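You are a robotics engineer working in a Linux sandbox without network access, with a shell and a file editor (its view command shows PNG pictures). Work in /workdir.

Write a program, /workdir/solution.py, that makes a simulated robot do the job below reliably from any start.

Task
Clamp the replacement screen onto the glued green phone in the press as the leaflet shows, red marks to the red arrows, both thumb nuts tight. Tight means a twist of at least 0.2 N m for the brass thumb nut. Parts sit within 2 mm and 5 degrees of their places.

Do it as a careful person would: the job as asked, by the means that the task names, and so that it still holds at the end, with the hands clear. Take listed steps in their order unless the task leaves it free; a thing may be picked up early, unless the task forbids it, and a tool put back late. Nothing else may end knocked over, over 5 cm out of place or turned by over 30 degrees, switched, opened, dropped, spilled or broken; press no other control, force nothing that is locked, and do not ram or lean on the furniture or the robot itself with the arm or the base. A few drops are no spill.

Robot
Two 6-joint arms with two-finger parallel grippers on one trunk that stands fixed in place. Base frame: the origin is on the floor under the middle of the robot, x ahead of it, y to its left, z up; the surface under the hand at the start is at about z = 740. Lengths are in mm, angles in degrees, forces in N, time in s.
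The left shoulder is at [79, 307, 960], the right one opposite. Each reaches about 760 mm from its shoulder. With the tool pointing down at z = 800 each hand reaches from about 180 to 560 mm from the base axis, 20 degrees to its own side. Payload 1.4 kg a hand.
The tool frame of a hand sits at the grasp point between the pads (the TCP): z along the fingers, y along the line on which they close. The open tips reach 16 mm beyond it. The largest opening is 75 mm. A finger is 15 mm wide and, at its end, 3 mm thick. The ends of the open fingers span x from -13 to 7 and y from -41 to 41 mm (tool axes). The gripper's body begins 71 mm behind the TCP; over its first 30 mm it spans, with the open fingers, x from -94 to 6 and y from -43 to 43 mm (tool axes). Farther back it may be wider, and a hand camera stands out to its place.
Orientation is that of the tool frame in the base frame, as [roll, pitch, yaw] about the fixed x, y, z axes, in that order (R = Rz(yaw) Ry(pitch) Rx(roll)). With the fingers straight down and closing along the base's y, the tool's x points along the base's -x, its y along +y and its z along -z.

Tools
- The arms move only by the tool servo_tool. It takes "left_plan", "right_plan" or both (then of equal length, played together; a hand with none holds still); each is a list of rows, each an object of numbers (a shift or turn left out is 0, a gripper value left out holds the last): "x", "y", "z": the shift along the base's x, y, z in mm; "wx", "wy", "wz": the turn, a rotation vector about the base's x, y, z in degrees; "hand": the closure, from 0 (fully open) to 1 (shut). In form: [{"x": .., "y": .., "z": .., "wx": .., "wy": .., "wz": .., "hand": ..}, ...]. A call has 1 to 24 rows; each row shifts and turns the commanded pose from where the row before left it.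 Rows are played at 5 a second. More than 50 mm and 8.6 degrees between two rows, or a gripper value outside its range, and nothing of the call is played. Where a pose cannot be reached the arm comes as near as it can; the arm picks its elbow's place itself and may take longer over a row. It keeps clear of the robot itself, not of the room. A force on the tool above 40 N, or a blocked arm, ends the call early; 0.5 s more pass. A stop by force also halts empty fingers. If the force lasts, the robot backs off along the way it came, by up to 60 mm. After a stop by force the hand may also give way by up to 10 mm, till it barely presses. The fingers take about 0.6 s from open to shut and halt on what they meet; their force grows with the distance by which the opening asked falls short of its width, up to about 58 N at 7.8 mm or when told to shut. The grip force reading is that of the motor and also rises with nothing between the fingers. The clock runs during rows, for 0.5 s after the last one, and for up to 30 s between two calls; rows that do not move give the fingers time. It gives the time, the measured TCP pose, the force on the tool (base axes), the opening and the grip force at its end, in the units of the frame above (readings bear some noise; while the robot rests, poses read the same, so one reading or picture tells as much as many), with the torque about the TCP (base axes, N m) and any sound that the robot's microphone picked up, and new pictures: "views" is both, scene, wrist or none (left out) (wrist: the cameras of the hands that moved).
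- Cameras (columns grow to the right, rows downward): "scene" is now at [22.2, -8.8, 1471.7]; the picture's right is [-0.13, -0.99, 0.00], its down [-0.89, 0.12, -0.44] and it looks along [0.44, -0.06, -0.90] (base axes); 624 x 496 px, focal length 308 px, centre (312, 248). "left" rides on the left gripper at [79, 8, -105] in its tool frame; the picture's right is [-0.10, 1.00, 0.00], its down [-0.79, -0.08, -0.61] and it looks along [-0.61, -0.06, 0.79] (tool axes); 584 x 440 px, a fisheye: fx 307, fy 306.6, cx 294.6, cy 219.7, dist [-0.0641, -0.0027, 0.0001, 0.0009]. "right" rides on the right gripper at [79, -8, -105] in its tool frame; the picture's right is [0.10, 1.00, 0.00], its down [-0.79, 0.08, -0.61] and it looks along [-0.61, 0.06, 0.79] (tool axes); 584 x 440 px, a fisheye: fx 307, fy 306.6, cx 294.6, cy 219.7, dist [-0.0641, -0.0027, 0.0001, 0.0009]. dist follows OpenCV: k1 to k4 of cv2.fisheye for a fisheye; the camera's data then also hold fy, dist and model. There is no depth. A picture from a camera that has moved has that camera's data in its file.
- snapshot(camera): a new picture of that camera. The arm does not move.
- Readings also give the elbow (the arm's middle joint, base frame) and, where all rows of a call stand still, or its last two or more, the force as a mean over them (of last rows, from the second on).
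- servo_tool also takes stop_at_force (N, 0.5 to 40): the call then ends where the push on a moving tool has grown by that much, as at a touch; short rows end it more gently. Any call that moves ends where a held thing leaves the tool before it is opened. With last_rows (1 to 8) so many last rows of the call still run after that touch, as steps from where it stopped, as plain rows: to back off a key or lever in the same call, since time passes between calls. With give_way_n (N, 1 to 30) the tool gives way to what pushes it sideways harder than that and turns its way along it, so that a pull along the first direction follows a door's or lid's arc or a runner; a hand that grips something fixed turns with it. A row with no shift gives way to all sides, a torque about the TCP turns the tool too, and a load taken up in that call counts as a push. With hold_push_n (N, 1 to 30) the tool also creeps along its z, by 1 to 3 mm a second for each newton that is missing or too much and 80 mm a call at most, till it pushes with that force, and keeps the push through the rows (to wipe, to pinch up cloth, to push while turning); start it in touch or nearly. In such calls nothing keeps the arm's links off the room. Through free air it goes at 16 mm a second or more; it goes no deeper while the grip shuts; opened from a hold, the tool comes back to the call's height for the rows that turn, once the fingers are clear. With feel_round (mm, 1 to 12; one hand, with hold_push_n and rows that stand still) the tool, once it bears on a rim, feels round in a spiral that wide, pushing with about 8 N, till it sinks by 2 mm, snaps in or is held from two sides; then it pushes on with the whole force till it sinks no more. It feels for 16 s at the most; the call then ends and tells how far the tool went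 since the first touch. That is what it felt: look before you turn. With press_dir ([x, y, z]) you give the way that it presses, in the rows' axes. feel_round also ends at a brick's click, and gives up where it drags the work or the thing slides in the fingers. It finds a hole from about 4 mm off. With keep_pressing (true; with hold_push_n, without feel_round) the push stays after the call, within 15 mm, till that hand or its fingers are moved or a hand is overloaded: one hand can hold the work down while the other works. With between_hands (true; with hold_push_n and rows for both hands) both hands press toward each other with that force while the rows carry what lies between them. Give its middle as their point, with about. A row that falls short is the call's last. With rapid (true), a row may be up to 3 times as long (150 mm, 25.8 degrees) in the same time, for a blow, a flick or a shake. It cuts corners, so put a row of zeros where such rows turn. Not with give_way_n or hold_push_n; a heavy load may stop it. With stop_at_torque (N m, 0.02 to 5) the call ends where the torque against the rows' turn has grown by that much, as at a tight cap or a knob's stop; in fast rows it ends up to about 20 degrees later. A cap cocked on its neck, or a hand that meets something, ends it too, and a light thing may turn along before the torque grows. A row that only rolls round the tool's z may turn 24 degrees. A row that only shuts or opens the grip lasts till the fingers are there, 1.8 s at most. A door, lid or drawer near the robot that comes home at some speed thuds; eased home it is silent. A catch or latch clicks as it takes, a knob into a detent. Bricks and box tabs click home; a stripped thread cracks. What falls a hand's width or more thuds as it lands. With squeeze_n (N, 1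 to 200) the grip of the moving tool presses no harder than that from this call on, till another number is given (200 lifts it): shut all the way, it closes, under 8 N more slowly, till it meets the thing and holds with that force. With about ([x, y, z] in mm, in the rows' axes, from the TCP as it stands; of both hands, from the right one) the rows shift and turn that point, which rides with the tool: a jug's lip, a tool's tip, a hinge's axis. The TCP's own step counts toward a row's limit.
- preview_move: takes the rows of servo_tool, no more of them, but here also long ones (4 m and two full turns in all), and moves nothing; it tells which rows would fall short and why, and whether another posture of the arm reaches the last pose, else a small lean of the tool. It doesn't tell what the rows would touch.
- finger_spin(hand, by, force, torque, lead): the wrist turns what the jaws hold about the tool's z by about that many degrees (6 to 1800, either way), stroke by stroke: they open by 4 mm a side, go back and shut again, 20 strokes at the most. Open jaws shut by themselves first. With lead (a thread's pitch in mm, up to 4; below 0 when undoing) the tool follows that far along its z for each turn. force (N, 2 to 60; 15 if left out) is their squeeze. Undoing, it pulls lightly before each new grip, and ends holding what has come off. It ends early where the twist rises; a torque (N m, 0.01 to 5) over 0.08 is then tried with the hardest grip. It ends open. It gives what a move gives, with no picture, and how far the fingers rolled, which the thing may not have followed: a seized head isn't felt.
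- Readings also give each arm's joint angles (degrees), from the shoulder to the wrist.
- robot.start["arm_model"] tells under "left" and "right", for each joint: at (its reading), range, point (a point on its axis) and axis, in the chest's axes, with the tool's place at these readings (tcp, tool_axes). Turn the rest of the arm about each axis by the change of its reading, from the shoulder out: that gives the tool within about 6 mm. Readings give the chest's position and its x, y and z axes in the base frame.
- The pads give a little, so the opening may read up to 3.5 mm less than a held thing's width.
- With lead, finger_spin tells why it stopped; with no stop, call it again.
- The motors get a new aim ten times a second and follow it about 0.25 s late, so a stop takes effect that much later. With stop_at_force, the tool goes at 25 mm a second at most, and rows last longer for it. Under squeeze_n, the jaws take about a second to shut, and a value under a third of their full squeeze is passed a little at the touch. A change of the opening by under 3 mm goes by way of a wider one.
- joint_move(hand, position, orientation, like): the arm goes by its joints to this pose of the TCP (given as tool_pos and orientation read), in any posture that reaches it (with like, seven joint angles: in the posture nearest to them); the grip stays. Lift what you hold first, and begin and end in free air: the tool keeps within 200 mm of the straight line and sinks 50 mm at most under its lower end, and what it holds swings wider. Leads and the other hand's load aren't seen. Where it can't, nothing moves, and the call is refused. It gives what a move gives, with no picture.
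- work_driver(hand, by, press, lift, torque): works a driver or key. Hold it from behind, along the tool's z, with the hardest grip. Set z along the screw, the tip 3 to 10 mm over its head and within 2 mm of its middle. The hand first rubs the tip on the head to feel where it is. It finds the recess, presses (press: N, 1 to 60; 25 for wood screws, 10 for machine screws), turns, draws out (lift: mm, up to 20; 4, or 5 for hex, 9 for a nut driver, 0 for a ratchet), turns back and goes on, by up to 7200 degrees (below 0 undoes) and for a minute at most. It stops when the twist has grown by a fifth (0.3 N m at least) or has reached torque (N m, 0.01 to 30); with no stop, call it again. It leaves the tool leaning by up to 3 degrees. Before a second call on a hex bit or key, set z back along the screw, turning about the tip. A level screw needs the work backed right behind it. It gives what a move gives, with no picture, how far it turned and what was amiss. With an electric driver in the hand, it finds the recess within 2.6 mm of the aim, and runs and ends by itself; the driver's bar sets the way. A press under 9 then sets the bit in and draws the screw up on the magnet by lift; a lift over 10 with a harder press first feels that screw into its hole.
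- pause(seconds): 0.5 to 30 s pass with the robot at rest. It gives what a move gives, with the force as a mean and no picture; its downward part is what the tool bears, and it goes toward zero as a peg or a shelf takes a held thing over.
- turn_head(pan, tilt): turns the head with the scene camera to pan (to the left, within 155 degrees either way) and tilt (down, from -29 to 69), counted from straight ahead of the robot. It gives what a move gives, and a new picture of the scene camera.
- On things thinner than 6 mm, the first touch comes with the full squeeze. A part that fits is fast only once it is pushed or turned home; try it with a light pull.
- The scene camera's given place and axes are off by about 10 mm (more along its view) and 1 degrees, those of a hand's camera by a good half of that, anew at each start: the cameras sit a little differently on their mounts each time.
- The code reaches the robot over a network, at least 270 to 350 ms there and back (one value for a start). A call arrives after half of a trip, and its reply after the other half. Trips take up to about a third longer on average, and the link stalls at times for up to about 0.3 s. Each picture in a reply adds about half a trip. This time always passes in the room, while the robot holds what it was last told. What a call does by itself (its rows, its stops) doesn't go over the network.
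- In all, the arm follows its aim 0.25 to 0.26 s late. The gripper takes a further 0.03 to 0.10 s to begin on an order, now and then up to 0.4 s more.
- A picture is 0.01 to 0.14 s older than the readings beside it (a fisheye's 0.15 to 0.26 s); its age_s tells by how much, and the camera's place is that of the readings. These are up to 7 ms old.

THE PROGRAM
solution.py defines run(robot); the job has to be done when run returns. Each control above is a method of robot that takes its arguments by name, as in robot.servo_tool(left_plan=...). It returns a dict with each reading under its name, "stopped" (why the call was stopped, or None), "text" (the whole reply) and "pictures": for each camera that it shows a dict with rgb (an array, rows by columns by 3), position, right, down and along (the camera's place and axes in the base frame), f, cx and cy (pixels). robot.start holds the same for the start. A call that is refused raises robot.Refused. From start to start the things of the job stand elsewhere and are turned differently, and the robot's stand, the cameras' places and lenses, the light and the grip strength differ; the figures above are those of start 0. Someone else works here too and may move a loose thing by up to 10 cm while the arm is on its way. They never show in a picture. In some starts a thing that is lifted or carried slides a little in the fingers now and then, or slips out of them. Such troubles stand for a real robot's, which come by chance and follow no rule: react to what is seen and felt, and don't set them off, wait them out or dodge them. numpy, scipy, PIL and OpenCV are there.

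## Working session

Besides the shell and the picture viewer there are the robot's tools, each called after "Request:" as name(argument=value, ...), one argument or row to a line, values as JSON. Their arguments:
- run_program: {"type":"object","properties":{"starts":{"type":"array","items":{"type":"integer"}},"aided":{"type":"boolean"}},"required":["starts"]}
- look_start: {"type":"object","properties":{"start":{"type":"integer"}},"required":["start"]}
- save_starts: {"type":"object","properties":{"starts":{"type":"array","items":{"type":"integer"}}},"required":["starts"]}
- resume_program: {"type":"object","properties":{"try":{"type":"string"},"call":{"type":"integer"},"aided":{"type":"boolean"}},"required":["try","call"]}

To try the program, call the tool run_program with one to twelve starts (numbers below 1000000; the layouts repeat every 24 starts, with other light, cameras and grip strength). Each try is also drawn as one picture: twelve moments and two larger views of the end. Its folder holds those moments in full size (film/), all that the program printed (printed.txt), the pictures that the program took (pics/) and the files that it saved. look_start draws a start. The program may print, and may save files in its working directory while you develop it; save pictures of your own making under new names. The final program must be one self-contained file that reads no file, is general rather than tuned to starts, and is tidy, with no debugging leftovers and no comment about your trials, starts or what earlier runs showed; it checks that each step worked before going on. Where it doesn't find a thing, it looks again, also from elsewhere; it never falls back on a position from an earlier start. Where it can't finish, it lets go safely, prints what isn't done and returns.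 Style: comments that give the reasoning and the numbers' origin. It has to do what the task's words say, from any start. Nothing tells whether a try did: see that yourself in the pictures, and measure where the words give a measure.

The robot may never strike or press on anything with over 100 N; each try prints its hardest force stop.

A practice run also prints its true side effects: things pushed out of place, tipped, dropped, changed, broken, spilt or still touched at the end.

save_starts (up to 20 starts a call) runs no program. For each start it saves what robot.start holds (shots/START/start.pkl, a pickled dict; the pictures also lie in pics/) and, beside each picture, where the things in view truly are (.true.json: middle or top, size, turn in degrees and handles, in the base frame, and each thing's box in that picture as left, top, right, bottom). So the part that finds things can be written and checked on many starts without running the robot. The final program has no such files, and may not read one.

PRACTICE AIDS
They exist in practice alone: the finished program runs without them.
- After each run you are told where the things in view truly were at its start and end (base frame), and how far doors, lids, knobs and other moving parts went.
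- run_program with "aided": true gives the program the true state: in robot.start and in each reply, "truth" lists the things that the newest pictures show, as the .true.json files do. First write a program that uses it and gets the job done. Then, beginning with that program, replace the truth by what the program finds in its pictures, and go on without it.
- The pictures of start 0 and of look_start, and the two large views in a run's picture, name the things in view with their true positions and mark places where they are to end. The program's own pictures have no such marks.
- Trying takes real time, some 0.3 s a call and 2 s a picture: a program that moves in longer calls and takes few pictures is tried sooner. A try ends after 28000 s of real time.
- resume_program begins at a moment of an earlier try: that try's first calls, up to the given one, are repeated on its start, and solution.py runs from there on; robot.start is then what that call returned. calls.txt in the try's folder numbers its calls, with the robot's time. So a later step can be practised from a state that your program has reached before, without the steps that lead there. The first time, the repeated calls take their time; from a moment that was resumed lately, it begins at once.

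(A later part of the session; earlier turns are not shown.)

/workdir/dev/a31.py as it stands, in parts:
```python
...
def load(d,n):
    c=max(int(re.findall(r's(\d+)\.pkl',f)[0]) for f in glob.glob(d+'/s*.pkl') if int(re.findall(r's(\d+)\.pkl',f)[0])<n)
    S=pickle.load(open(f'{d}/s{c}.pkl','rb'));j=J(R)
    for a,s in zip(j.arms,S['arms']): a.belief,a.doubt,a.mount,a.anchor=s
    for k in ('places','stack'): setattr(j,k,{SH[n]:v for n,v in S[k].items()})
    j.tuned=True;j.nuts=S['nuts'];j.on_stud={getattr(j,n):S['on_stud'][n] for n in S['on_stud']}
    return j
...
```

```bash
cd /workdir && cat > dev/a61.py <<'E'
import sys,glob,re,numpy as np
def span(e): return np.sqrt(264**2+252.24**2+2*264*252.24*np.cos(np.radians(e-13.76)))
for f in sorted(glob.glob('runs/'+sys.argv[1]+'/log.txt')):
    out={'left':[],'right':[]};first=True;side='left';call=0
    for l in open(f):
        if l.startswith('    nudge'):
            e,q,g=[np.array(x.split(),float) for x in re.findall(r'\[([^\]]*)\]',l)]
            if first and side: out[side].append('%d:%.1f'%(call,span(q[2]+g[2])-span(q[2])))
            first=False
        else:
            first=True;m=re.match(r"== \w+ \['(left|right)",l)
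            if m: side=m[1]
            if l.startswith('== slide_press'): side=None
            m=re.match(r"== .* call (\d+)",l)
            if m: call=int(m[1])
            if l.startswith(('TROUBLE call','hop')) and ('ended early' in l or 'hop' in l):
                for o in out.values(): o.append('|R|')
            if l.startswith('== clamp'): break
    print(f.split('start')[1][:-8],' '.join(out['right'])[:230])
E
python dev/a61.py '054*'; python - <<'E'
import pickle
for s in (0,5,6):
    d=pickle.load(open(f'/workdir/shots/{s}/start.pkl','rb'));print({k:d[k] for k in d if k.startswith(('right_tool','right_ori','right_joint','chest'))})
print(d['text'][-600:])
E
```

```text
71 98:-0.6 135:-0.2 148:0.4 160:0.6 182:-0.8 182:-0.3 |R| |R|
72 93:-1.0 118:-0.7 222:-0.9 236:-0.9 244:-0.6 292:-0.9 292:-0.4 |R| 311:-1.2 311:-0.3 |R| 311:-0.5 |R|
73 |R| |R| 166:-0.2 191:-0.8 198:-0.6 202:-0.8 |R| 221:-0.0 243:1.0 249:0.1 270:1.0 270:-0.6 270:4.0 270:0.4 286:0.1 286:0.5 |R| 286:-0.4 |R| 336:-1.1 336:0.2 |R| 336:-0.5 |R|
74 8:0.2 14:-1.3 81:-1.2 116:-2.0 122:-1.0 142:-2.3 142:-0.6 |R| 172:1.0 178:-1.2 183:-0.4 183:0.4 |R|
75 |R| |R| 147:0.5 185:-0.3 196:-0.2 |R| 214:-0.4 220:0.1 238:-0.6 238:-0.4 |R| 262:0.3 274:-1.2 281:-1.0 281:0.5 |R| 281:-0.3 |R|
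76 8:-0.4 15:-1.9 118:-1.0 157:0.2 |R| 181:-0.3 189:-0.9 198:-1.0 294:0.3 |R| 315:-1.3 315:-0.8 322:-0.2 342:-0.4 350:-0.8 358:-0.8 |R| 376:0.7 376:-1.9 385:-1.0 393:-0.8 |R| 411:-1.4 411:-0.8 441:0.1 447:-0.3 473:-0.9 |R| 490:0.7 49
77 80:-1.0 113:-0.0 119:0.1 123:0.2 141:0.5 146:1.0 164:1.0 164:0.5 282:0.9 297:1.0 297:1.5 415:0.6 430:1.4 430:1.6 452:0.9 504:2.2 504:2.7 |R| 504:-0.4 |R| 542:-1.1 542:-0.4 |R|
78 8:-0.9 18:-1.0 113:-0.6 164:-1.7 171:-0.9 179:-1.8 242:-2.6 261:-3.2 275:-2.1 290:-0.4 297:-1.7 316:-1.1 316:-2.4 |R| |R| |R| |R|
79 84:-0.9 170:-0.7 176:0.8 192:-0.8 192:0.0 |R| 192:-0.5 |R| 230:-0.8 230:-0.3 |R|
80 99:-1.5 136:-0.6 142:-2.0 168:-1.0 168:-0.8 |R| 192:0.3 201:-1.2 207:-0.9 207:-0.5 |R|
81 8:-0.6 17:-0.3 174:0.6 228:-0.4 250:0.3 260:0.3 285:-0.6 285:-0.2 |R| 307:-0.8 307:-0.6 |R|
82 79:-1.9 164:-0.5 172:-0.9 198:-2.7 198:-0.9 |R|
{'right_tool_pos': [336.3, -206.1, 960.1], 'right_orientation': [179.2, 0.4, -179.9], 'right_joint angles': [16.0, 13.1, 0.0, 94.4, 71.9, 89.3, 15.9], 'chest position': [0.0, -0.1, 960.0], 'chest axes': [[1.0, -0.0004, 0.0], [0.0004, 1.0, 0.0], [0.0, 0.0, 1.0]]}
{'right_tool_pos': [239.8, -486.5, 958.7], 'right_orientation': [-179.7, -1.1, 179.8], 'right_joint angles': [-39.2, 5.1, 0.0, 104.4, 71.2, 91.0, -39.0], 'chest position': [0.0, -0.2, 959.9], 'chest axes': [[1.0, -0.0004, 0.0], [0.0004, 1.0, 0.0], [0.0, 0.0, 1.0]]}
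{'right_tool_pos': [285.1, -430.1, 958.0], 'right_orientation': [179.9, -0.6, 179.8], 'right_joint angles': [-25.7, 6.7, 0.0, 102.6, 71.3, 90.1, -25.6], 'chest position': [0.2, 0.0, 960.0], 'chest axes': [[1.0, -0.0004, 0.0], [0.0004, 1.0, 0.0], [0.0, 0.0, 1.0]]}
left_torque: [-0.03, -0.02, 0.01]
left_gripper_width: 74.9
left_grip_force: 0.0
left_joint angles: [26.1, 7.4, 0.0, 93.2, 79.7, 89.6, 26.0]
left_elbow: [110.6, 278.3, 1221.7]
right_tool_pos: [285.1, -430.1, 958.0]
right_orientation: [179.9, -0.6, 179.8]
right_force: [0.1, 0.1, 0.0]
right_torque: [-0.01, -0.01, 0.02]
right_gripper_width: 74.9
right_grip_force: 0.0
right_joint angles: [-25.7, 6.7, 0.0, 102.6, 71.3, 90.1, -25.6]
right_elbow: [103.2, -322.7, 1223.4]
chest position: [0.2, 0.0, 960.0]
chest axes: [[1.0, -0.0004, 0.0], [0.0004, 1.0, 0.0], [0.0, 0.0, 1.0]]
head pan, tilt: [11.4, 56.6]
```

```bash
cd /workdir && wc -l src/*.py && cat src/40_arm.py
```

```text
  112 src/10_geom.py
  160 src/20_things.py
  163 src/30_vision.py
  304 src/40_arm.py
  356 src/50_job.py
  583 src/60_steps.py
   17 src/70_run.py
 1695 total
# ---------------------------------------------------------------- the arms
# Joints in this program's order: azimuth, shoulder, elbow, wrist pitch, wrist swing, roll.
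# Link lengths and ranges are those of robot.start['arm_model'], the ranges less a margin.

UPPER_ARM, FOREARM, WRIST, HAND = 264.0, np.array([-60, 0, 245]), 74.0, np.array([44, 0, 166.3])
JOINT_LIMITS = np.array([140, 115, 165, 86.5, 80, 117])
FINGERTIP = np.array([1, 0, 15.4])      # middle of the flat tips, 11 mm long, in the tool frame
CLEAR = PRESS_TOP + STUD_TOP + 26       # a nut just set on stands 7 mm over its stud; the arm sags by 10
# Friction lets each joint trail its aim by about this much (degrees), going up and going down.
LAGS = np.array([(.2, .7, .3, .28, .38, .35), (-.2, -1.05, -.25, -.3, -.38, -.35)])
SCATTER = .12                           # degrees by which a joint that slips stops short or beyond
FOLD = np.array([0, -.49, 1, -.51, 0, 0])       # the bend of the elbow that moves the tool least


def pinch(place, depth, yaw, tilt=0.0, lean=0.0):
    """The tool pose in which the fingertips' lowest corner is `depth` under a pose's origin. With no
    yaw the camera is on its -x side; tilt lowers the camera; lean raises one finger over the other."""
    middle = place @ shift(z=5.5 * np.sin(np.radians(tilt)) - depth)
    return middle @ turn('z', yaw) @ turn('x', lean) @ turn('y', 180 - tilt) @ shift(*-FINGERTIP)


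def over(tool, height):
    return shift(z=height) @ tool


def aloft(tool):
    """A tool pose, raised so that the fingers and what they hold clear the studs."""
    return over(tool, max(0, CLEAR - carry(tool, FINGERTIP)[2]))


class Arm:
    """One arm. `joints` are the motors' readings; `offsets` is what the pictures say must be added
    to them to get the true posture; `anchor` shifts the result so that both arms and the scene camera
    agree on where the press is. Moves are queued as rows; Body.play sends them."""

    def __init__(self, name, start):
        self.name, self.side = name, 1 if name == 'left' else -1
        self.root, self.anchor = shift(60, 300 * self.side, start['chest position'][2]), np.eye(4)
        self.rows, self.droop = [], 0.0
        # The shape in the fingers, its pose in the tool frame, and the tool's pose as it was taken.
        self.load = self.held = self.taken_at = None
        # Six joint offsets (degrees) and x, y and yaw of the thing last watched, with their covariance.
        self.belief, self.doubt, self.watched = np.zeros(9), np.diag([1, 1, 2, 4, 4, 4, 1, 1, 1.]), None
        self.aim = self.joints = self.last_learned = self.posture(start)
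        self.read(start)
        self.mount = inv(self.tool) @ Picture(start['pictures'][name]).camera

    offsets = property(lambda self: self.belief[:6])
    lags = property(lambda self: LAGS + (0, self.droop, 0, 0, 0, 0))
    foot = property(lambda self: self.anchor @ self.root)
    tool = property(lambda self: self.true_tool(self.joints))
    tips = property(lambda self: self.tool @ shift(*FINGERTIP))
    camera = property(lambda self: self.tool @ self.mount)

    def posture(self, reply):
        a = reply[self.name + '_joint angles']
        q = np.array([-self.side * a[0], a[1], a[3], a[4], self.side * (90 - a[5]), -self.side * a[6]])
        # The angles come in tenths of a degree, nearly 1 mm at the tool; its place is read finer.
        rest = reply[self.name + '_tool_pos'] - self.tool_at(q)[:3, 3]
        return q + np.linalg.pinv(self.levers(q)) @ rest

    def read(self, reply):
        q = self.posture(reply)
        # The readings scatter by up to 0.8 mm at the tool, which on a stretched arm is a degree of
        # FOLD. Within that, the elbow is taken to be where its aim and its friction leave it.
        likely, most = np.clip(self.joints, *self.aim - self.lags), .8 / np.linalg.norm(self.levers(q) @ FOLD)
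        self.joints = self.goal = q + .8 * np.clip((likely - q)[2], -most, most) * FOLD
        self.opening = reply[self.name + '_gripper_width']
        self.force, self.torque = np.array(reply[self.name + '_force']), np.array(reply[self.name + '_torque'])

    def note_droop(self):
        """In free air the shoulder trails by one of its two lags; the weight that it bears shifts both."""
        excess = min((self.aim - self.joints - self.lags)[:, 1], key=abs)
        self.droop = np.clip(self.droop + .6 * excess, -.7, .7)

    def tool_at(self, q):
        return (self.root @ turn('z', q[0]) @ shift(20) @ turn('y', q[1]) @ shift(z=UPPER_ARM)
                @ turn('y', q[2]) @ shift(*FOREARM) @ turn('y', q[3]) @ shift(z=WRIST)
                @ turn('x', q[4]) @ turn('z', q[5]) @ shift(*HAND))

    def levers(self, q):
        """How far each joint shifts the tool, in mm a degree."""
        return slopes_of(lambda q: self.tool_at(q)[:3, 3], q)

    def lowered(self, q, by):
        """The posture in which the shoulder alone has lowered the tool by so many mm."""
        return q - (0, by / self.levers(q)[2, 1], 0, 0, 0, 0)

    def true_tool(self, q):
        return self.anchor @ self.tool_at(q + self.offsets)

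    def solve(self, tool):
        """The readings at which the tool truly has this pose, and the arm's length to spare (mm)."""
        hand = inv(self.foot) @ tool @ shift(*-HAND)
        azimuth = np.degrees(np.arctan2(hand[1, 3], hand[0, 3]))
        hand = shift(-20) @ turn('z', -azimuth) @ hand
        pitch, swing = np.degrees([np.arctan2(hand[0, 2], hand[2, 2]) % (2 * np.pi), np.arcsin(-hand[1, 2])])
        roll = yaw_of(turn('x', -swing) @ turn('y', -pitch) @ hand)
        out, _, up = hand[:3, 3] - turn('y', pitch)[:3, 2] * WRIST
        span, forearm = np.hypot(out, up), np.linalg.norm(FOREARM)
        # The elbow is never quite straightened: what is too far is only pointed at.
        bend = np.arccos(np.clip((span ** 2 - UPPER_ARM ** 2 - forearm ** 2) / (2 * UPPER_ARM * forearm), -1, .988))
        shoulder = np.degrees(np.arctan2(out, up) - np.arctan2(np.sin(bend), UPPER_ARM / forearm + np.cos(bend)))
        elbow = np.degrees(bend - np.arctan2(FOREARM[0], FOREARM[2]))
        q = np.array([azimuth, shoulder, elbow, pitch - shoulder - elbow, swing, roll])
        return q - self.offsets, UPPER_ARM + forearm - span

    def reaches(self, *tools, margin=4):
        """Whether the hand gets to all these poses and over them, with so many mm of arm to spare."""
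        postures = map(self.solve, [*tools, *map(aloft, tools)])
        return all(spare > margin and (np.abs(q) < JOINT_LIMITS).all() for q, spare in postures)

    def bearing(self, place):
        return direction(self.foot, place)

    def go(self, tool, pace=1.0):
        """Queues a move by the joints. pace: the share of the longest row that is allowed."""
        goal, spare = self.solve(tool)
        if spare < -15 or (np.abs(goal) > JOINT_LIMITS + 6).any():
            raise Trouble(f'the {self.name} hand cannot reach {tool[:3, 3].round()}')
        return self.go_joints(np.clip(goal, -JOINT_LIMITS, JOINT_LIMITS), pace)

    def rise(self):
        """Straight up, gently at first."""
        tool = self.true_tool(self.goal)
        if carry(tool, FINGERTIP)[2] < CLEAR - 14:
            self.go(over(tool, 12), .2)
        return self.go(aloft(tool))

    def travel(self, tool):
        """Up, across and down to a pose; with a load at half pace, so that it is never flung."""
        self.rise().go(aloft(tool), .5 if self.load else .99)
        return self.go(tool, .3) if carry(tool, FINGERTIP)[2] < CLEAR else self

    def go_joints(self, goal, pace=1.0):
        # Each joint is aimed beyond its goal by its lag. In small moves one that has stuck with
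        # more than that keeps some of the excess, and one that is to stay keeps what it has.
        gap, lag, (up, down) = goal - self.goal, self.aim - self.goal, self.lags
        if np.abs(gap).max() > 3:
            lag = np.clip(lag, down, up)
        lag = np.select([gap > .02, gap < -.02], [np.clip(lag, up, up + LAGS[0]), np.clip(lag, down + LAGS[1], down)], lag)
        self.goal = goal
        return self.aim_at(np.clip(goal + lag, -JOINT_LIMITS - .8, JOINT_LIMITS + .8), pace)

    def aim_at(self, aim, pace):
        for count in itertools.count(1):
            ahead = np.linspace(1, 0, count + 1) ** (1 if pace >= 1 else 1.7)   # slow moves ease out
            tools = [self.tool_at(aim + share * (self.aim - aim)) for share in ahead]
            steps = np.array([np.r_[b[:3, 3] - a[:3, 3], to_step(b @ inv(a))[3:]] for a, b in zip(tools, tools[1:])])
            if (np.linalg.norm(steps.reshape(-1, 2, 3), axis=2) < np.array([49, 8.5]) * pace).all():
                break
        self.rows += [dict(zip(('x', 'y', 'z', 'wx', 'wy', 'wz'), step.tolist())) for step in steps]
        self.aim = aim
        return self

    def slacken(self):
        """Takes back what the aim lies beyond the arm's place; else any jolt makes it slip there."""
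        return self.aim_at(self.joints + self.lags.mean(0), .3)

    def sink(self, by):
        """Lowers the tool by the shoulder alone. The other joints are eased, so that friction holds them."""
        goal = self.lowered(self.joints, by)
        self.goal, aim = goal, np.where(goal == self.joints, (self.aim + goal) / 2, goal + self.lags[0])
        return self.aim_at(aim, .07)

    def wait(self, rows=1):
        self.rows += [{} for _ in range(rows)]
        return self

    def open_to(self, width, rows=1):
        """Queues an opening (mm) and so many rows for the fingers to get there."""
        self.rows.append({'hand': float(np.clip(1 - width / 75, 0, 1))})
        return self.wait(rows - 1)

    def grips(self, width):
        """Whether shut fingers have halted on a thing that wide; the pads give by up to 3.5 mm."""
        return width - 3.5 < self.opening < width + 2

    def covers(self):
        """The fingers and the gripper's body, as point clouds in the camera's frame."""
        finger = np.r_[finger_shape(self.opening).points[:64], [(-55, self.opening / 2, -67)]]
        body = np.array(outline(box(-94, 6, -50, 50), 'dark', -66, spacing=10))[:, :3]
        return [carry(inv(self.mount), cloud)
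                for cloud in (finger, finger * (1, -1, 1), np.r_[body, body - (0, 0, 50)])]

    def find_mount(self, picture):
        """The camera sits some millimetres off its given place; its view of the fingers tells where."""
        fingers, given = finger_shape(self.opening), inv(self.mount)
        into_tool = step_map(self.mount)
        spread = into_tool @ np.diag(np.square([4, 4, 10, .3, .3, .3])) @ into_tool.T
        fits = [picture.fit(fingers, shift(x, y, z) @ given, given, spread, reaches=(10, 6, 3, 2))
                for x in (-8, 0, 8) for y in (-8, 0, 8) for z in (-14, 0, 14)]
        best = max(fits, key=lambda fit: fit.hits)
        return picture.fit(fingers, best.seen, given, spread)

    def learn(self, shape, fit, height):
        """A Kalman step: a thing at rest lies level at a known height and stays where it is."""
        def miss(belief):
            seen = self.tool_at(self.joints + belief[:6]) @ self.mount @ fit.seen
            return to_step(inv(flat(*belief[6:8], height, belief[8])) @ seen)

        # The links bend with the posture: about 0.3 degrees between far ones.
        travel = np.linalg.norm((self.joints - self.last_learned) * (.3, 1, 1, 1, 1, .3))
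        self.doubt[:6, :6] += np.eye(6) * min(travel / 60, 1) * .3 ** 2
        self.last_learned = self.joints
        for anew in (shape is not self.watched, True):
            belief, doubt = self.belief.copy(), self.doubt.copy()
            if anew:
                where = inv(self.anchor) @ self.camera @ fit.seen
                belief[6:] = *where[:2, 3], yaw_of(where)
                doubt[6:], doubt[:, 6:] = 0, 0
                doubt[6:, 6:] = np.eye(3) * 1e4
            slopes, off = slopes_of(miss, belief), miss(belief)
            # Noise: half a pixel on the edges, 0.08 degrees of play in the gears, and the sizes' errors.
            noise = (np.linalg.inv(fit.information * 4 + np.eye(6) * 1e-4)
                     + slopes[:, :6] @ slopes[:, :6].T * .08 ** 2 + np.diag(np.square([.3, .3, .5, .3, .3, .15])))
            weight = np.linalg.inv(slopes @ doubt @ slopes.T + noise)
            if off @ weight @ off < 30:     # else the thing has moved, or is not lying as thought
                gain = doubt @ slopes.T @ weight
                self.belief, self.doubt, self.watched = belief - gain @ off, doubt - gain @ slopes @ doubt, shape
                return


class Body:
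    """The robot: sends the arms' rows and keeps their readings up to date."""

    def __init__(self, robot):
        self.robot = robot
        self.arms = self.left, self.right = Arm('left', robot.start), Arm('right', robot.start)

    def take(self, reply):
        for arm in self.arms:
            arm.read(reply)
        return reply

    def play(self, **options):
        """Plays what is queued, both arms at once."""
        count = max(len(arm.rows) for arm in self.arms)
        plans = {arm: arm.wait(count - len(arm.rows)).rows for arm in self.arms if arm.rows}
        for arm in plans:
            arm.rows = []
        for first in range(0, count, 24):
            rows = {arm.name + '_plan': plan[first:first + 24] for arm, plan in plans.items()}
            reply = self.take(self.robot.servo_tool(**rows, **options))
            if reply['stopped'] or 'out of reach' in reply['text']:
                self.retake_aims()
                raise Trouble(f"a move ended early ({reply['stopped'] or 'out of reach'})")

    def retake_aims(self):
        """Rows count from the commanded poses, which a stop leaves unknown; joint_move sets them anew."""
        for arm in self.arms:
            arm.aim, tool = arm.joints, arm.tool_at(arm.joints)
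            angles = Rotation.from_matrix(tool[:3, :3]).as_euler('xyz', degrees=True)
            try:
                self.take(self.robot.joint_move(hand=arm.name, position=tool[:3, 3].tolist(), orientation=angles.tolist()))
            except self.robot.Refused:
                pass    # the reading is within a few millimetres of it, which settle makes up for

    def nudge(self, arm, error):
        """Queues one correction, unless all is within its limit. error: a posture's errors over their limits."""
        arm.note_droop()
        now, slopes = error(arm.joints), slopes_of(error, arm.joints)
        if np.abs(now).max() < 1:
            return False

        def plan(used):     # each joint that moves adds its scatter, so as few as will do are moved
            moved = slopes * used
            step = np.linalg.solve(moved.T @ moved + .05 * np.eye(6), moved.T @ now)
            rest = now - moved @ step
            return (max(np.abs(rest).max(), .75), rest @ rest + np.square(moved * SCATTER).sum()), step

        step = min((plan(used) for used in itertools.product((0, 1), repeat=6) if any(used)), key=lambda plan: plan[0])[1]
        arm.go_joints(arm.joints - step)
        return True

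    def settle(self, arm, tool, sideways=1.5, height=1.5, tries=6):
        """Corrects the aim, in free air, till the fingertips are within so many mm of a pose's.
        Tells whether they have come to within twice that."""
        def error(q):       # a turn about the vertical counts by what it does 60 mm away, a tilt by 30
            now = arm.true_tool(q)
            off = np.r_[carry(now, FINGERTIP) - carry(tool, FINGERTIP), to_step(now @ inv(tool))[3:]]
            return off / (sideways, sideways, height, 2 * height, 2 * height, sideways)

        self.play()
        while tries and self.nudge(arm, error):
            arm.wait()
            self.play()
            tries -= 1
        return np.abs(error(arm.joints)).max() < 2

    def shut(self, squeeze, *arms):
        for arm in arms:
            arm.slacken().open_to(0, 3)
        self.play(squeeze_n=squeeze)

    def bear_down(self, arm, **options):
        """Lets the robot lower the tool till it pushes with 3 N; the soft wrist yields to more."""
        plan = {arm.name + '_plan': [{}] * 12}
        self.take(self.robot.servo_tool(**plan, hold_push_n=3, press_dir=[0, 0, -1], **options))
        arm.aim = arm.joints

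    def picture(self, camera):
        return Picture(self.robot.snapshot(camera=camera)['pictures'][camera])
```

```bash
cd /workdir && cat src/60_steps.py
```

```text
# ---------------------------------------------------------------- the job

# The twist (N m) that a nut must resist beyond the arm's own friction: twice the 0.2 that is asked,
# since that friction scatters by up to 0.1. The hardest grip holds up to about 0.8.
TIGHT = .42


class Job(Bench):
    def __init__(self, robot):
        super().__init__(robot)
        self.friction = {arm: [] for arm in self.arms}      # the twists read while the nuts ran free
        self.tuned = self.clamped = False

    def work(self):
        """Does whatever is still to do, from a fresh look at the bench."""
        self.free_hands()
        self.orient()
        for shape in PARTS:
            if shape not in self.stack:
                self.lay(shape)
        for arm in (self.right, self.left):
            if arm not in self.on_stud:
                self.put_nut_on(arm)
        if not self.clamped:
            self.clamp()
        self.tidy_up()

    def undone(self):
        steps = [f'the {shape.name} is not in the press' for shape in PARTS if shape not in self.stack]
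        steps += [f'the {arm.name} stud has no nut' for arm in self.arms if arm not in self.on_stud]
        return steps + ['the press or a board is not back in its place' if self.clamped else 'the nuts are not tight']

    def free_hands(self):
        """What is still held goes back to where it was taken from."""
        self.play()
        for arm in self.arms:
            if arm.load and arm.grips(arm.load.width):
                self.set_down(arm, arm.taken_at)
            elif arm.load or arm.opening < 70:
                self.let_go(arm)
        self.park(*self.arms)
        self.play()

    def orient(self):
        """Finds the things, and tunes both hands' cameras on their fingers and on the press."""
        self.survey()
        if not self.tuned:
            for arm in self.arms:
                pictures = Picture(self.robot.start['pictures'][arm.name]), self.picture(arm.name)
                arm.mount = inv(max(map(arm.find_mount, pictures), key=lambda fit: fit.hits).seen)
            self.tuned = True
        for arm in self.arms:
            arm.open_to(75).travel(self.vantage(arm, shift(y=35 * arm.side) @ self.on_stud_pose(arm, -55)))
        for arm in self.arms:
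            self.see_press(arm, self.look(arm), 85)

    # -------- the press is drawn to where both arms can work on it, and pushed back at the end

    def on_stud_pose(self, arm, depth, *others):
        stud = self.stud(arm)
        tilt = self.reach_out(arm, depth, stud, *others) + 3
        if tilt == np.inf:
            raise Trouble('the press stands out of reach')
        # Upright hands stay parallel, since their bodies would meet beyond the studs.
        return pinch(stud, depth, arm.bearing(stud) * min(1, tilt / 30), tilt)

    def slide_press(self, goal):
        """Both hands take the press by its studs, or by the nuts on them."""
        move, top = shift(*(goal - self.places[PRESS])[:2, 3]), max([PARTS[shape].top for shape in self.stack], default=0)

        def tool(arm):
            depth = NUT_DEPTH - self.nut_top(arm) if arm in self.on_stud else min(20, STUD_TOP - top - 3)
            return self.on_stud_pose(arm, depth, move @ self.stud(arm))

        self.homes.setdefault(PRESS, self.places[PRESS])
        self.park(*self.arms)
        self.play()
        for arm in self.arms:
            arm.open_to(50).travel(aloft(tool(arm)))
        tools = {}
        for arm in self.arms:       # each hand goes by its own view of the press
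            self.see_press(arm, self.look(arm), 30)
            tools[arm] = tool(arm)
        for arm in self.arms:
            arm.travel(tools[arm]).wait()
        for arm in self.arms:
            self.settle(arm, tools[arm], 2, 2)
        self.shut(200 if self.stack else 35, *self.arms)
        print('studs', [arm.opening for arm in self.arms])  #DEV
        if not all(arm.grips(NUT.width if arm in self.on_stud else 6) for arm in self.arms):
            raise Trouble('a hand has missed its stud')
        self.places[PRESS] = self.drag(self.arms, move) @ self.places[PRESS]
        for arm in self.arms:
            self.see_press(arm, self.look(arm), 15)
        if apart(self.places[PRESS], goal) > 15:
            raise Trouble('the press has not come along')

    def tidy_up(self):
        """What was drawn near goes back, to within 2 or 3 cm of where it stood."""
        for shape, home in reversed(self.homes.items()):
            away = apart(self.places[shape], home)
            if away > 35:
                move = shift(*(home - self.places[shape])[:2, 3] * (1 - 15 / away))
                self.slide_press(move @ self.places[PRESS]) if shape is PRESS else self.slide_board(shape, move)
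        self.park(*self.arms)
        self.play()

    def work_tilt(self, press, margin):
        """The least tilt with which both hands lay parts into a press that stands there, if they
        also reach straight down onto their nuts; else None."""
        studs = {arm: shift(*(press @ inv(self.places[PRESS]) @ self.stud(arm))[:3, 3]) for arm in self.arms}
        if all(arm.reaches(pinch(stud, 0, arm.bearing(stud)), margin=margin) for arm, stud in studs.items()):
            for tilt in (8, 12, 16, 20):
                if all(arm.reaches(pinch(press, 0, 90 - 90 * arm.side, tilt), margin=margin) for arm in self.arms):
                    return tilt

    def draw_press_near(self):
        press = self.places[PRESS]
        if (self.work_tilt(press, 0 if self.stack else 8) or 99) <= 16:
            return
        boards = [hull_of(board.at(self.places[board]), board.at(self.pull_for(shape) @ self.places[board]))
                  for shape, board in ((SCREEN, GREY_BOARD), (PLATE, BLACK_BOARD))]
        # The table is known to go on as far as the nearest thing on it.
        nearest = min([board[:, 0, 0].min() for board in boards] + [nut[0, 3] for nut in self.nuts])
        options = []
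        for x, y in itertools.product(np.arange(max(nearest + 15, 370), 500, 10), range(-100, 101, 10)):
            spot = flat(x, y, PRESS_TOP, yaw_of(self.homes.get(PRESS, press)))
            tilt = self.work_tilt(spot, 12)
            if tilt:
                way = hull_of(PRESS.at(press), *[PRESS.at(shift(y=aside) @ spot) for aside in (-15, 15)])
                overlap = sum(cv2.intersectConvexConvex(way, board)[0] for board in boards)
                options.append((apart(press, spot) + 6 * tilt + overlap / 5, spot))
        if not options:
            raise Trouble('there is no room for the press within reach')
        spot = min(options, key=lambda option: option[0])[1]
        self.clear_way(PRESS.at(press), PRESS.at(spot))
        self.slide_press(spot)

    # -------- the parts

    def pull_for(self, shape):
        """The shift toward its arm that brings a loose part within reach."""
        where = self.places[shape]
        arm = self.arm_for(self.places[PARTS[shape].board])
        if shape not in self.stack:
            way = (arm.foot - where)[:2, 3] / apart(arm.foot, where)
            for length in range(0, 150, 5):
                if self.grip_on(arm, shape, shift(*way * length) @ where, 12) is not None:
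                    return shift(*way * (length + 15 if length else 0))
        return np.eye(4)

    def slide_board(self, board, move):
        """Shifts a board by a rib of its front row, which is free by then."""
        arm = self.arm_for(self.places[board])
        self.park(self.other(arm))
        where = self.see_board(arm, board)
        self.homes.setdefault(board, where)
        row = min(part.row for part in PARTS.values() if part.board is board)
        rib = min((flat(x, row, RIB_TOP - BOARD_TOP, 90) for x in (-RIB_X, RIB_X)), key=lambda rib: apart(where @ rib, arm.foot))
        tilt = self.tilt_for(arm, *[shift(*(place @ rib)[:3, 3]) for place in (where, move @ where)]) + 3
        tool = pinch(where @ rib, 5.5, 0, tilt)
        self.settle(arm.open_to(30).travel(over(tool, 12)).go(tool, .15).wait(), tool, 3, 1)
        self.shut(45, arm)
        print('rib', arm.opening)  #DEV
        if not arm.grips(RIB_WIDTH):
            raise Trouble(f'the fingers have missed the rib of the {board.name}')
        move, area = self.drag([arm], move), hull_of(board.at(where))
        self.places = {shape: move @ place if outside(area, place) < 0 else place for shape, place in self.places.items()}
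        self.nuts = [move @ nut if nut[2, 3] > TABLE + NUT_HEIGHT and outside(area, nut) < 20 else nut for nut in self.nuts]

    def ribs_of(self, shape):
        """The pose of a part that waits on its ribs."""
        return self.places[PARTS[shape].board] @ shift(0, PARTS[shape].row, RIB_TOP - BOARD_TOP + shape.height)

    def crowding(self, shape, where):
        """By how many mm the ground under the fingers is too high for a grip across a part at this place."""
        fingers = [where @ shift(x, side * (shape.width / 2 + aside)) for x in (-10, 10) for aside in (4, 11) for side in (-1, 1)]
        return max(0, *[self.ground(finger) - finger[2, 3] + min(shape.height - 2, 2) for finger in fingers])

    def pick_part(self, arm, shape, grip):
        """grip: gives the tool pose for a part's pose, or None. Tells whether there was one."""
        where = self.places[shape]
        arm.open_to(75)
        for above, reach in ((60, 45), (14, 10), (0, 0)):
            tool = grip(where)
            if tool is None:
                return False
            if above:
                arm.travel(self.vantage(arm, over(tool, above))) if reach > 10 else arm.go(over(tool, above), .5)
                self.places[shape] = where = self.see_part(arm, self.look(arm), shape, where, reach)
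        fallen = self.ground(where) < PRESS_TOP and (tilt_of(where) > 3 or where[2, 3] < RIB_TOP + shape.height - 3)
        if self.misses % 4 == 3 and self.ground(where) < PRESS_TOP:
            self.shove_part(arm, shape)
            raise Trouble(f'the {shape.name} had to be pushed clear')
        if fallen or self.misses % 4:       # there may be no room beside it for wide open fingers
            self.settle(arm.open_to(shape.width + 7).go(over(tool, 14)).wait(), over(tool, 14), 1, 2)
        self.grasp(arm, tool, shape, where, PARTS[shape].squeeze)
        return True

    def shove_part(self, arm, shape):
        """Pushes a part lengthwise, the way that is free, so that an end comes clear of what lies against its side."""
        where, end = self.places[shape], shape.length / 2

        def hindrance(way):
            return max(self.ground(where @ shift(way * x)) for x in (-end - 16, end + 45)), -apart(where @ shift(way), self.places[PRESS])

        way = min((-1, 1), key=hindrance)
        self.misses += 1
        self.shove(arm, *[shift(*carry(where, (way * (x - end), 0, -PARTS[shape].depth))) for x in (-16, 35)])

    def put_back(self, arm, shape):
        """Takes a part that has strayed with whatever grip is in reach, and lays it on its ribs again."""
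        self.see_board(arm, PARTS[shape].board)
        spots = [self.ribs_of(shape) @ turn('z', by) for by in (0, 15, -15, 30, -30)]
        spots = [spot for spot in spots if self.grip_on(arm, shape, spot, 12) is not None] or spots
        options = itertools.product((0, 180), (0, 6, -6, 12, -12), range(0, 41, 8), (0, 5, -5, 10, -10, 15, -15))
        options = sorted(options, key=lambda option: option[0] / 20 + abs(option[1]) + abs(option[2] - 12) / 2 + 3 * abs(option[3]))
        ends = []

        def grip(where):
            favoured = (0, 45, -45)[self.misses % 3]
            along = min(range(-45, 46, 15), key=lambda x: 20 * round(self.crowding(shape, where @ shift(x))) + abs(x - favoured))
            for end, twist, tilt, lean in options:      # the raised finger too must reach down the part's side
                depth = self.depth_on(shape, where) + shape.width / 2 * abs(np.tan(np.radians(lean)))
                hold = pinch(shift(along), depth, 90 - 90 * arm.side + end + twist, tilt, lean)
                ends[:] = [spot @ hold for spot in spots if arm.reaches(spot @ hold)] if arm.reaches(where @ hold) else []
                if ends:
                    return where @ hold

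        if not self.pick_part(arm, shape, grip):
            raise Trouble(f'the {shape.name} lies out of reach')
        self.set_down(arm, ends[0])
        self.places[shape] = level(ends[0] @ arm.held)

    def check_load(self, arm, picture):
        """Close over the phone the screen's dark rim is lost, so it is fitted only if its marks have moved."""
        if arm.load is SCREEN:
            marks = arm.mount @ self.see(arm, picture, SCREEN_MARKS, arm.tool @ arm.held, 6, LYING).seen
            if np.linalg.norm(carry(marks, (-54, 0, 0)) - carry(arm.held, (-54, 0, 0))) < .5:
                return
        self.see_load(arm, picture)

    def seat(self, shape):
        """A part's place in the press's frame. The screen goes where the phone has come to lie."""
        return level(self.stack[PHONE] if shape is SCREEN else np.eye(4), PARTS[shape].top)

    def place_part(self, arm, shape):
        """Lines the held part up by pictures of it and the press, lowers it and lets it go."""
        part, seat = PARTS[shape], self.seat(shape)

        def tool(above):
            return over(self.places[PRESS] @ seat @ inv(arm.held), above)

        def misfit(reach=6):
            picture = self.look(arm)
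            self.see_load(arm, picture, 12) if reach > 6 else self.check_load(arm, picture)
            return inv(self.see_press(arm, picture, reach) @ seat) @ arm.tool @ arm.held

        def on_arc(above):      # from here the shoulder alone lowers the part to where it is to enter
            return arm.true_tool(arm.lowered(arm.solve(tool(entry))[0], entry - above))

        def off(q):
            return to_step(inv(tool(0) @ arm.held) @ arm.true_tool(q) @ arm.held)

        def error(q):
            height = off(q)[2]
            x, y, _, *turns = off(q if shape is SCREEN else arm.lowered(q, height - entry))
            return np.array([x, y, height - hover, *turns]) / (play, play, 1.5, 1.3, 1, play)

        arm.travel(self.vantage(arm, shift(-40) @ tool(part.guide + 20)))       # aside, or the part hides the press
        misfit(30)
        tips = [FINGERTIP + (x, y, 0) for x in (-5.5, 5.5) for y in (-shape.width / 2, shape.width / 2)]
        gap = part.gap + max(0, -carry(inv(arm.held), tips)[:, 2].min() - part.depth)
        entry = part.guide or gap
        hover = entry if shape is SCREEN else entry + 4
        arm.travel(on_arc(hover + 8))
        misfit()
        arm.note_droop()
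        arm.go(on_arc(hover), .1)
        for attempt in range(45):
            play = .5 + .01 * attempt       # the brackets leave 0.5 mm, and their edges guide a little
            seen = misfit()
            print('misfit', to_step(seen), error(arm.joints), arm.force, arm.aim - arm.joints)  #DEV
            if self.nudge(arm, error):
< truncated lines 285-289 >
... + (13 if part.guide else 1))
            seen = misfit()
            print('lowered', to_step(seen), shape.at(seen)[:, 2].max(), arm.force)  #DEV
            if shape.at(seen)[:, 2].max() < entry - 1.5 if part.guide else apart(seen, np.eye(4)) < play + .4:
                if part.guide and seen[2, 3] > gap + 2:
                    self.settle(arm.go(tool(gap), .1).wait(), tool(gap), 3, 1.5, 3)
                break
            arm.go(on_arc(hover + 3)).go(on_arc(hover), .05)
        else:
            raise Trouble(f'the {shape.name} could not be lined up')
        self.let_go(arm)

    def inspect(self, arm, shape):
        """Whether a part sits within 2 mm and 5 degrees of its place; only then it counts as in the press."""
        picture, seat = self.look(arm), self.seat(shape)
        self.stack[shape] = seat
        try:
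            press = self.see_press(arm, picture, 10, with_plate=False)
            fit = self.see(arm, picture, *((SCREEN_MARKS, press @ seat, 8, LYING) if shape is SCREEN else (shape, press @ seat, 8)))
        except Trouble:
            return False
        finally:
            del self.stack[shape]
        off = inv(press @ seat) @ arm.camera @ fit.seen
        print('RESULT', shape.name, to_step(off))  #DEV
        limit = 2 if PARTS[shape].guide else 1.7        # this look errs by 0.3 mm, which matters where nothing guides
        if apart(off, np.eye(4)) < limit and off[2, 3] < 2.5 and max(tilt_of(off), abs(yaw_of(off))) < 5:
            self.stack[shape] = seat @ level(off, 0)
        return shape in self.stack

    def laying(self, shape):
        """The arm that lays a part, and its tilt. The other arm gets out of the way."""
        arm = self.arm_for(self.places[PARTS[shape].board])
        self.park(self.other(arm))
        self.play()
        tools = {tilt: pinch(self.places[PRESS], 0, 90 - 90 * arm.side, tilt) for tilt in (8, 12, 16)}
        return arm, min([tilt for tilt, tool in tools.items() if arm.reaches(tool, margin=8)], default=20)

    def is_seated(self, shape):
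        arm, tilt = self.laying(shape)
        arm.open_to(75).travel(aloft(pinch(self.places[PRESS], 0, 90 - 90 * arm.side, tilt)))
        return self.inspect(arm, shape)

    def lay(self, shape):
        self.draw_press_near()
        board, press = PARTS[shape].board, self.places[PRESS]
        if apart(self.places[shape], press) < 45 and self.is_seated(shape):      # left there by an earlier attempt
            return
        on_press = cv2.intersectConvexConvex(hull_of(shape.at(self.places[shape])), hull_of(PRESS.at(press)))[0]
        if self.stack and (on_press or shape is PLATE and self.setbacks):
            below = list(self.stack)[-1]        # a part that has fallen may have knocked this one aside
            if on_press:
                self.put_back(self.laying(shape)[0], shape)
            if not self.is_seated(below):
                raise Trouble(f'the {below.name} has been shifted')
        arm, tilt = self.laying(shape)

        def grip(where):
            if not self.misses and (apart(where, self.ribs_of(shape)) < 25 or self.crowding(shape, where) < 1):
                return self.grip_on(arm, shape, where, tilt)

        for _ in range(4):
            if self.pick_part(arm, shape, grip):
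                self.place_part(arm, shape)
                if not self.inspect(arm, shape):
                    raise Trouble(f'the {shape.name} has not settled in its place')
                return
            move = self.pull_for(shape)
            if apart(self.places[shape], self.ribs_of(shape)) > 25 or tilt_of(self.places[shape]) > 3 or not move[:2, 3].any():
                self.put_back(arm, shape)
            else:
                self.clear_way(board.at(self.places[board]), board.at(move @ self.places[board]))
                self.slide_board(board, move)
        raise Trouble(f'the {shape.name} lies out of reach')

    # -------- the nuts

    def tip_nut_over(self, nut):
        """Tells whether a nut stood on its rim; if so, the shut fingers have tipped it onto its hub."""
        arm = self.arm_for(nut)
        self.park(self.other(arm))
        arm.open_to(75).travel(self.vantage(arm, pinch(nut, -60, arm.bearing(nut), self.tilt_for(arm, nut))))
        picture, plane = self.look(arm), inv(arm.camera) @ nut

        def search(lie):
            return picture.search(nut_silhouette(lie, inv(plane)[:3, 3]), plane, (45, 45), (0,), 1, covers=arm.covers())

        on_rim = shift(-NUT_HEAD / 2, 0, NUT_RADIUS - NUT_HEIGHT) @ turn('y', -90)      # its hub points along x
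        score, seen, yaw = max(((*search(turn('z', yaw) @ on_rim), yaw) for yaw in range(0, 360, 10)), key=lambda hit: hit[0])
        print('rim', picture.n, score, search(np.eye(4))[0], yaw)  #DEV
        if score < max(search(np.eye(4))[0] + .1, .5):
            return False
        self.shove(arm, *[shift(*carry(arm.camera @ seen @ turn('z', yaw), (x, 0, 5))) for x in (-24, 10)])
        return True

    def hub_is_up(self, nut):
        """Mirroring brass hides the hub from the camera, so the fingers feel how wide the nut's top is."""
        arm = self.arm_for(nut)
        where, tilt = self.find_nut(arm, over(nut, NUT_HEAD - NUT_HEIGHT))
        for depth in np.arange(-5, 10, 2.5):       # from well above, as heights are some mm off
            tool = pinch(level(where, nut[2, 3]), depth, 0, tilt)
            self.settle(arm.go(tool, .15).wait(), tool, 2, 1)
            self.shut(15, arm)
            width = arm.opening
            print('felt', depth, width)  #DEV
            arm.open_to(45, 3)
            if width > HUB_RADIUS:
                return width < HUB_RADIUS + NUT_RADIUS
        raise Trouble('the fingers have missed a nut')

    def turn_nut_over(self, nut):
        """Rolls a nut onto its rim and, with a new grip, onto its hub. The hand can tilt by 47 degrees
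        one way and 36 the other before it meets the board; the nut falls the rest of each quarter turn."""
        arm = self.arm_for(nut)
        where, _ = self.find_nut(arm, over(nut, NUT_HEAD - NUT_HEIGHT), twists=(-90 * arm.side,))
        heights = NUT_HEAD / 2, NUT_RADIUS, NUT_HEIGHT - NUT_HEAD / 2       # of the head's middle, in turn

        def tool(height, tilt):     # the tool tilts about that middle
            return level(where, BOARD_TOP + height) @ turn('y', 47 - tilt) @ pinch(shift(3), 2.5, 0, 47)

        def roll(height, first, last):
            for tilt in np.linspace(first, last, 15):
                arm.go(tool(height, tilt))

        roll(22, 0, 47)
        for before, after in zip(heights, heights[1:]):
            self.settle(arm.go(tool(before, 47), .1).wait(), tool(before, 47), 2, 1)
            self.shut(50, arm)
            if not arm.grips(NUT.width):
                raise Trouble('the fingers have missed a nut')
            arm.go(tool(22, 47), .15)
            roll(22, 47, -36)
            self.settle(arm.go(tool(after + 2, -36), .08).wait(), tool(after + 2, -36), 4, 2.5, 1)
            print('rolled', arm.opening, arm.force)  #DEV
            arm.slacken().open_to(45, 3)
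            # The fingers stay round a nut that stands on its rim, so that it can't roll off.
            roll(after + 3, -36, 47 if after == NUT_RADIUS else 0)
        arm.rise()
        self.play()

    def right_nut(self, nut):
        """A nut that has fallen may lie any way up. Gives its pose, once it is known to be upright."""
        if self.tip_nut_over(nut):
            raise Trouble('a nut had to be tipped off its rim')
        if self.tilt_for(self.arm_for(nut), nut) > 9:
            nut = self.shelve_nut(nut)
        if self.hub_is_up(nut):
            self.turn_nut_over(self.shelve_nut(nut))
            raise Trouble('a nut had to be turned over')
        return nut

    def put_nut_on(self, side):
        """Sets a loose nut on the stud on one arm's side."""
        self.draw_press_near()
        stud = self.stud(side)

        def beyond(arm):        # feeling for the stud takes some reach to spare
            return shift(*carry(stud @ turn('z', arm.bearing(stud)), (10, 0, 0)))

        def easiest(nuts):
            return min(((self.reach_out(arm, NUT_DEPTH, nut, beyond(arm)), arm, nut) for arm in self.arms for nut in nuts),
                       key=lambda way: (way[0], way[1] is not side, apart(way[2], stud)))

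        nut = easiest(self.nuts)[2]
        if self.fumbled:
            nut = self.right_nut(nut)
        if easiest([nut])[0] > 25:
            nut = self.shelve_nut(nut)
        arm = easiest([nut])[1]
        self.park(self.other(arm))
        self.pick_nut(arm, nut, self.tilt_for(arm, nut, beyond(arm)))
        self.slip_nut_on(arm, side)
        picture = self.look(arm)
        self.see_press(arm, picture, 20)
        self.see_nut(arm, picture, over(self.stud(side), NUT_HEIGHT - NUT_SLIDE), 4, NUT_TOP)
        self.on_stud[side] = 0
        self.fumbled -= 1

    def see_stud(self, arm, picture, side):
        """Ties an arm to the place where it sees a stud stand out of the plate."""
        hole = over(self.stud(side), PLATE_TOP - STUD_TOP)
        edge = hole @ turn('z', direction(arm.camera, hole) - 90) @ shift(y=-4)
        seen = arm.camera @ self.see(arm, picture, STUD, edge @ turn('x', 90), 8, UPRIGHT).seen
        arm.anchor = shift(*-edge[:2, :2] @ on_plane(edge, arm.camera, seen)) @ arm.anchor

    def slip_nut_on(self, arm, side):
        """One camera can't tell a higher nut from a farther one, so the last 3 mm are felt for."""
        def tool(above):
            return self.holding_nut_at(arm, over(self.stud(side), NUT_HEIGHT + above))

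        def sunk():
            return (tool(0) - arm.tool)[2, 3]

        def look():
            picture = self.look(arm)
            self.see_load(arm, picture, 8)
            return picture

        # Under a push the soft wrist lets the nut slide outward, so it is set on a little short.
        for aside, short in itertools.product((0, 0, 1, -1), (1.2, .5, 2.5)):
            arm.travel(tool(20))
            self.see_press(arm, look(), 25)
            arm.go(tool(14), .2)
            self.see_stud(arm, look(), side)
            offset = carry(turn('z', arm.bearing(self.stud(side))), (-short, aside, 0))
            self.settle(arm, shift(*offset) @ tool(5), .6, 2)
            self.bear_down(arm)
            print('rest', sunk(), (arm.tool @ arm.held - self.stud(side))[:2, 3], arm.force)  #DEV
            if sunk() < 6:      # it rests on the stud's tip, which tells how high it sits in the fingers
                if sunk() < 4:
                    arm.held = inv(arm.tool) @ over(arm.tool @ arm.held, sunk())
                self.bear_down(arm, feel_round=12)
            look()
            # It also sinks if its hub slides down beside the stud, but then it is over 9 mm aside.
            beside = on_plane(over(self.stud(side), NUT_HEIGHT - NUT_SLIDE), arm.camera, arm.tool @ arm.held)
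            print('hop', sunk(), beside, arm.force)  #DEV
            if sunk() > 6 and np.linalg.norm(beside) < 5.5:
                self.let_go(arm)
            arm.rise()
            self.play()
            self.retake_aims()
            if not arm.load:
                return
        raise Trouble('a nut would not go onto its stud')

    def on_nut(self, arm, yaw):
        """The upright tool pose on the nut of an arm's stud, turned that far from the wrist's middle."""
        return pinch(self.stud(arm), NUT_DEPTH - self.nut_top(arm), arm.bearing(self.stud(arm)) + yaw)

    def go_to_nut(self, arm):
        self.park(self.other(arm))
        self.play()
        nut = over(self.stud(arm), self.nut_top(arm))
        arm.open_to(45).travel(aloft(self.on_nut(arm, 90 - 25 * (self.setbacks % 3))))
        arm.anchor = shift(*(nut - self.see_nut(arm, self.look(arm), nut, 25, NUT_TOP))[:2, 3]) @ arm.anchor
        arm.travel(self.on_nut(arm, 90))

    def swing(self, arm, end, step):
        """Turns the tool about the stud. The wrist's roll axis is 44 mm off the fingers, so all joints move."""
        start = wrap(yaw_of(arm.true_tool(arm.goal)) - yaw_of(self.on_nut(arm, 0)))
        for yaw in np.linspace(start, end, int(abs(end - start) / step) + 2)[1:]:
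            arm.go(self.on_nut(arm, yaw), 3)
        arm.wait()
        self.play(rapid=True)

    def grip_nut(self, arm, squeeze):
        self.swing(arm, 90, 23)
        self.settle(arm, self.on_nut(arm, 90), 2.5, 2.5, 3)
        self.shut(squeeze, arm)
        if not arm.grips(NUT.width):
            raise Trouble('the fingers have missed a nut on its stud')

    def spin_nut(self, arm, turns):
        """Runs a free nut down, half a turn at a time, till it has made so many in all."""
        if self.on_stud[arm] < 360 * turns:
            self.go_to_nut(arm)
        while self.on_stud[arm] < 360 * turns:
            self.grip_nut(arm, 20)
            self.swing(arm, -90, 15.5)
            print('spin', arm.name, arm.torque[2], round((arm.aim - arm.joints)[5], 1), arm.force, arm.opening)  #DEV
            self.friction[arm].append(arm.torque[2])
            self.on_stud[arm] += 180
            arm.slacken().open_to(45, 2)

    def tighten_nut(self, arm, most):
        """Turns a nut on by so many degrees at most. Gives those it took to be tight, else infinity."""
        self.go_to_nut(arm)
        self.grip_nut(arm, 200)
        turned = twist = 0
        while turned < most and twist < TIGHT:
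            # On the plate the twist grows by about 0.01 N m a degree.
            turned = min(most, turned + (6 if turned < 12 or twist > TIGHT / 2 else 12))
            self.swing(arm, 90 - turned, 7)
            twist = arm.torque[2] - np.median(self.friction[arm])
            print(' %d:%.2f/%.1f' % (turned, twist, (arm.aim - arm.joints)[5]), end='')  #DEV
        self.on_stud[arm] += turned
        print(' turns %.2f' % (self.on_stud[arm] / 360), arm.name, arm.force, arm.opening)  #DEV
        arm.slacken().open_to(45, 2)
        return turned if twist >= TIGHT else np.inf

    def clamp(self):
        """The nuts meet the plate after about six turns. They come down by turns, in ever smaller
        steps: one that is far ahead tips the plate, and under such leverage the nuts creep loose."""
        self.draw_press_near()
        for arm, turns in ((self.left, 4.5), (self.right, 5), (self.left, 5.5), (self.right, 5.5)):
            self.spin_nut(arm, turns)
        took = {arm: np.inf for arm in self.arms}
        for arm in [self.right, self.left] * 10:
            if took[arm] == np.inf or took[self.other(arm)] < np.inf:       # a tight nut waits for the other
                took[arm] = self.tighten_nut(arm, max(90, 5.9 * 360 - self.on_stud[arm]))
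            # Done only when both, after a while on their own, prove to be tight still.
            if max(took.values()) <= 24:        # the pads may slip by one flat of the knurl
                self.clamped = True
                return
        raise Trouble('the nuts do not stay tight')
```

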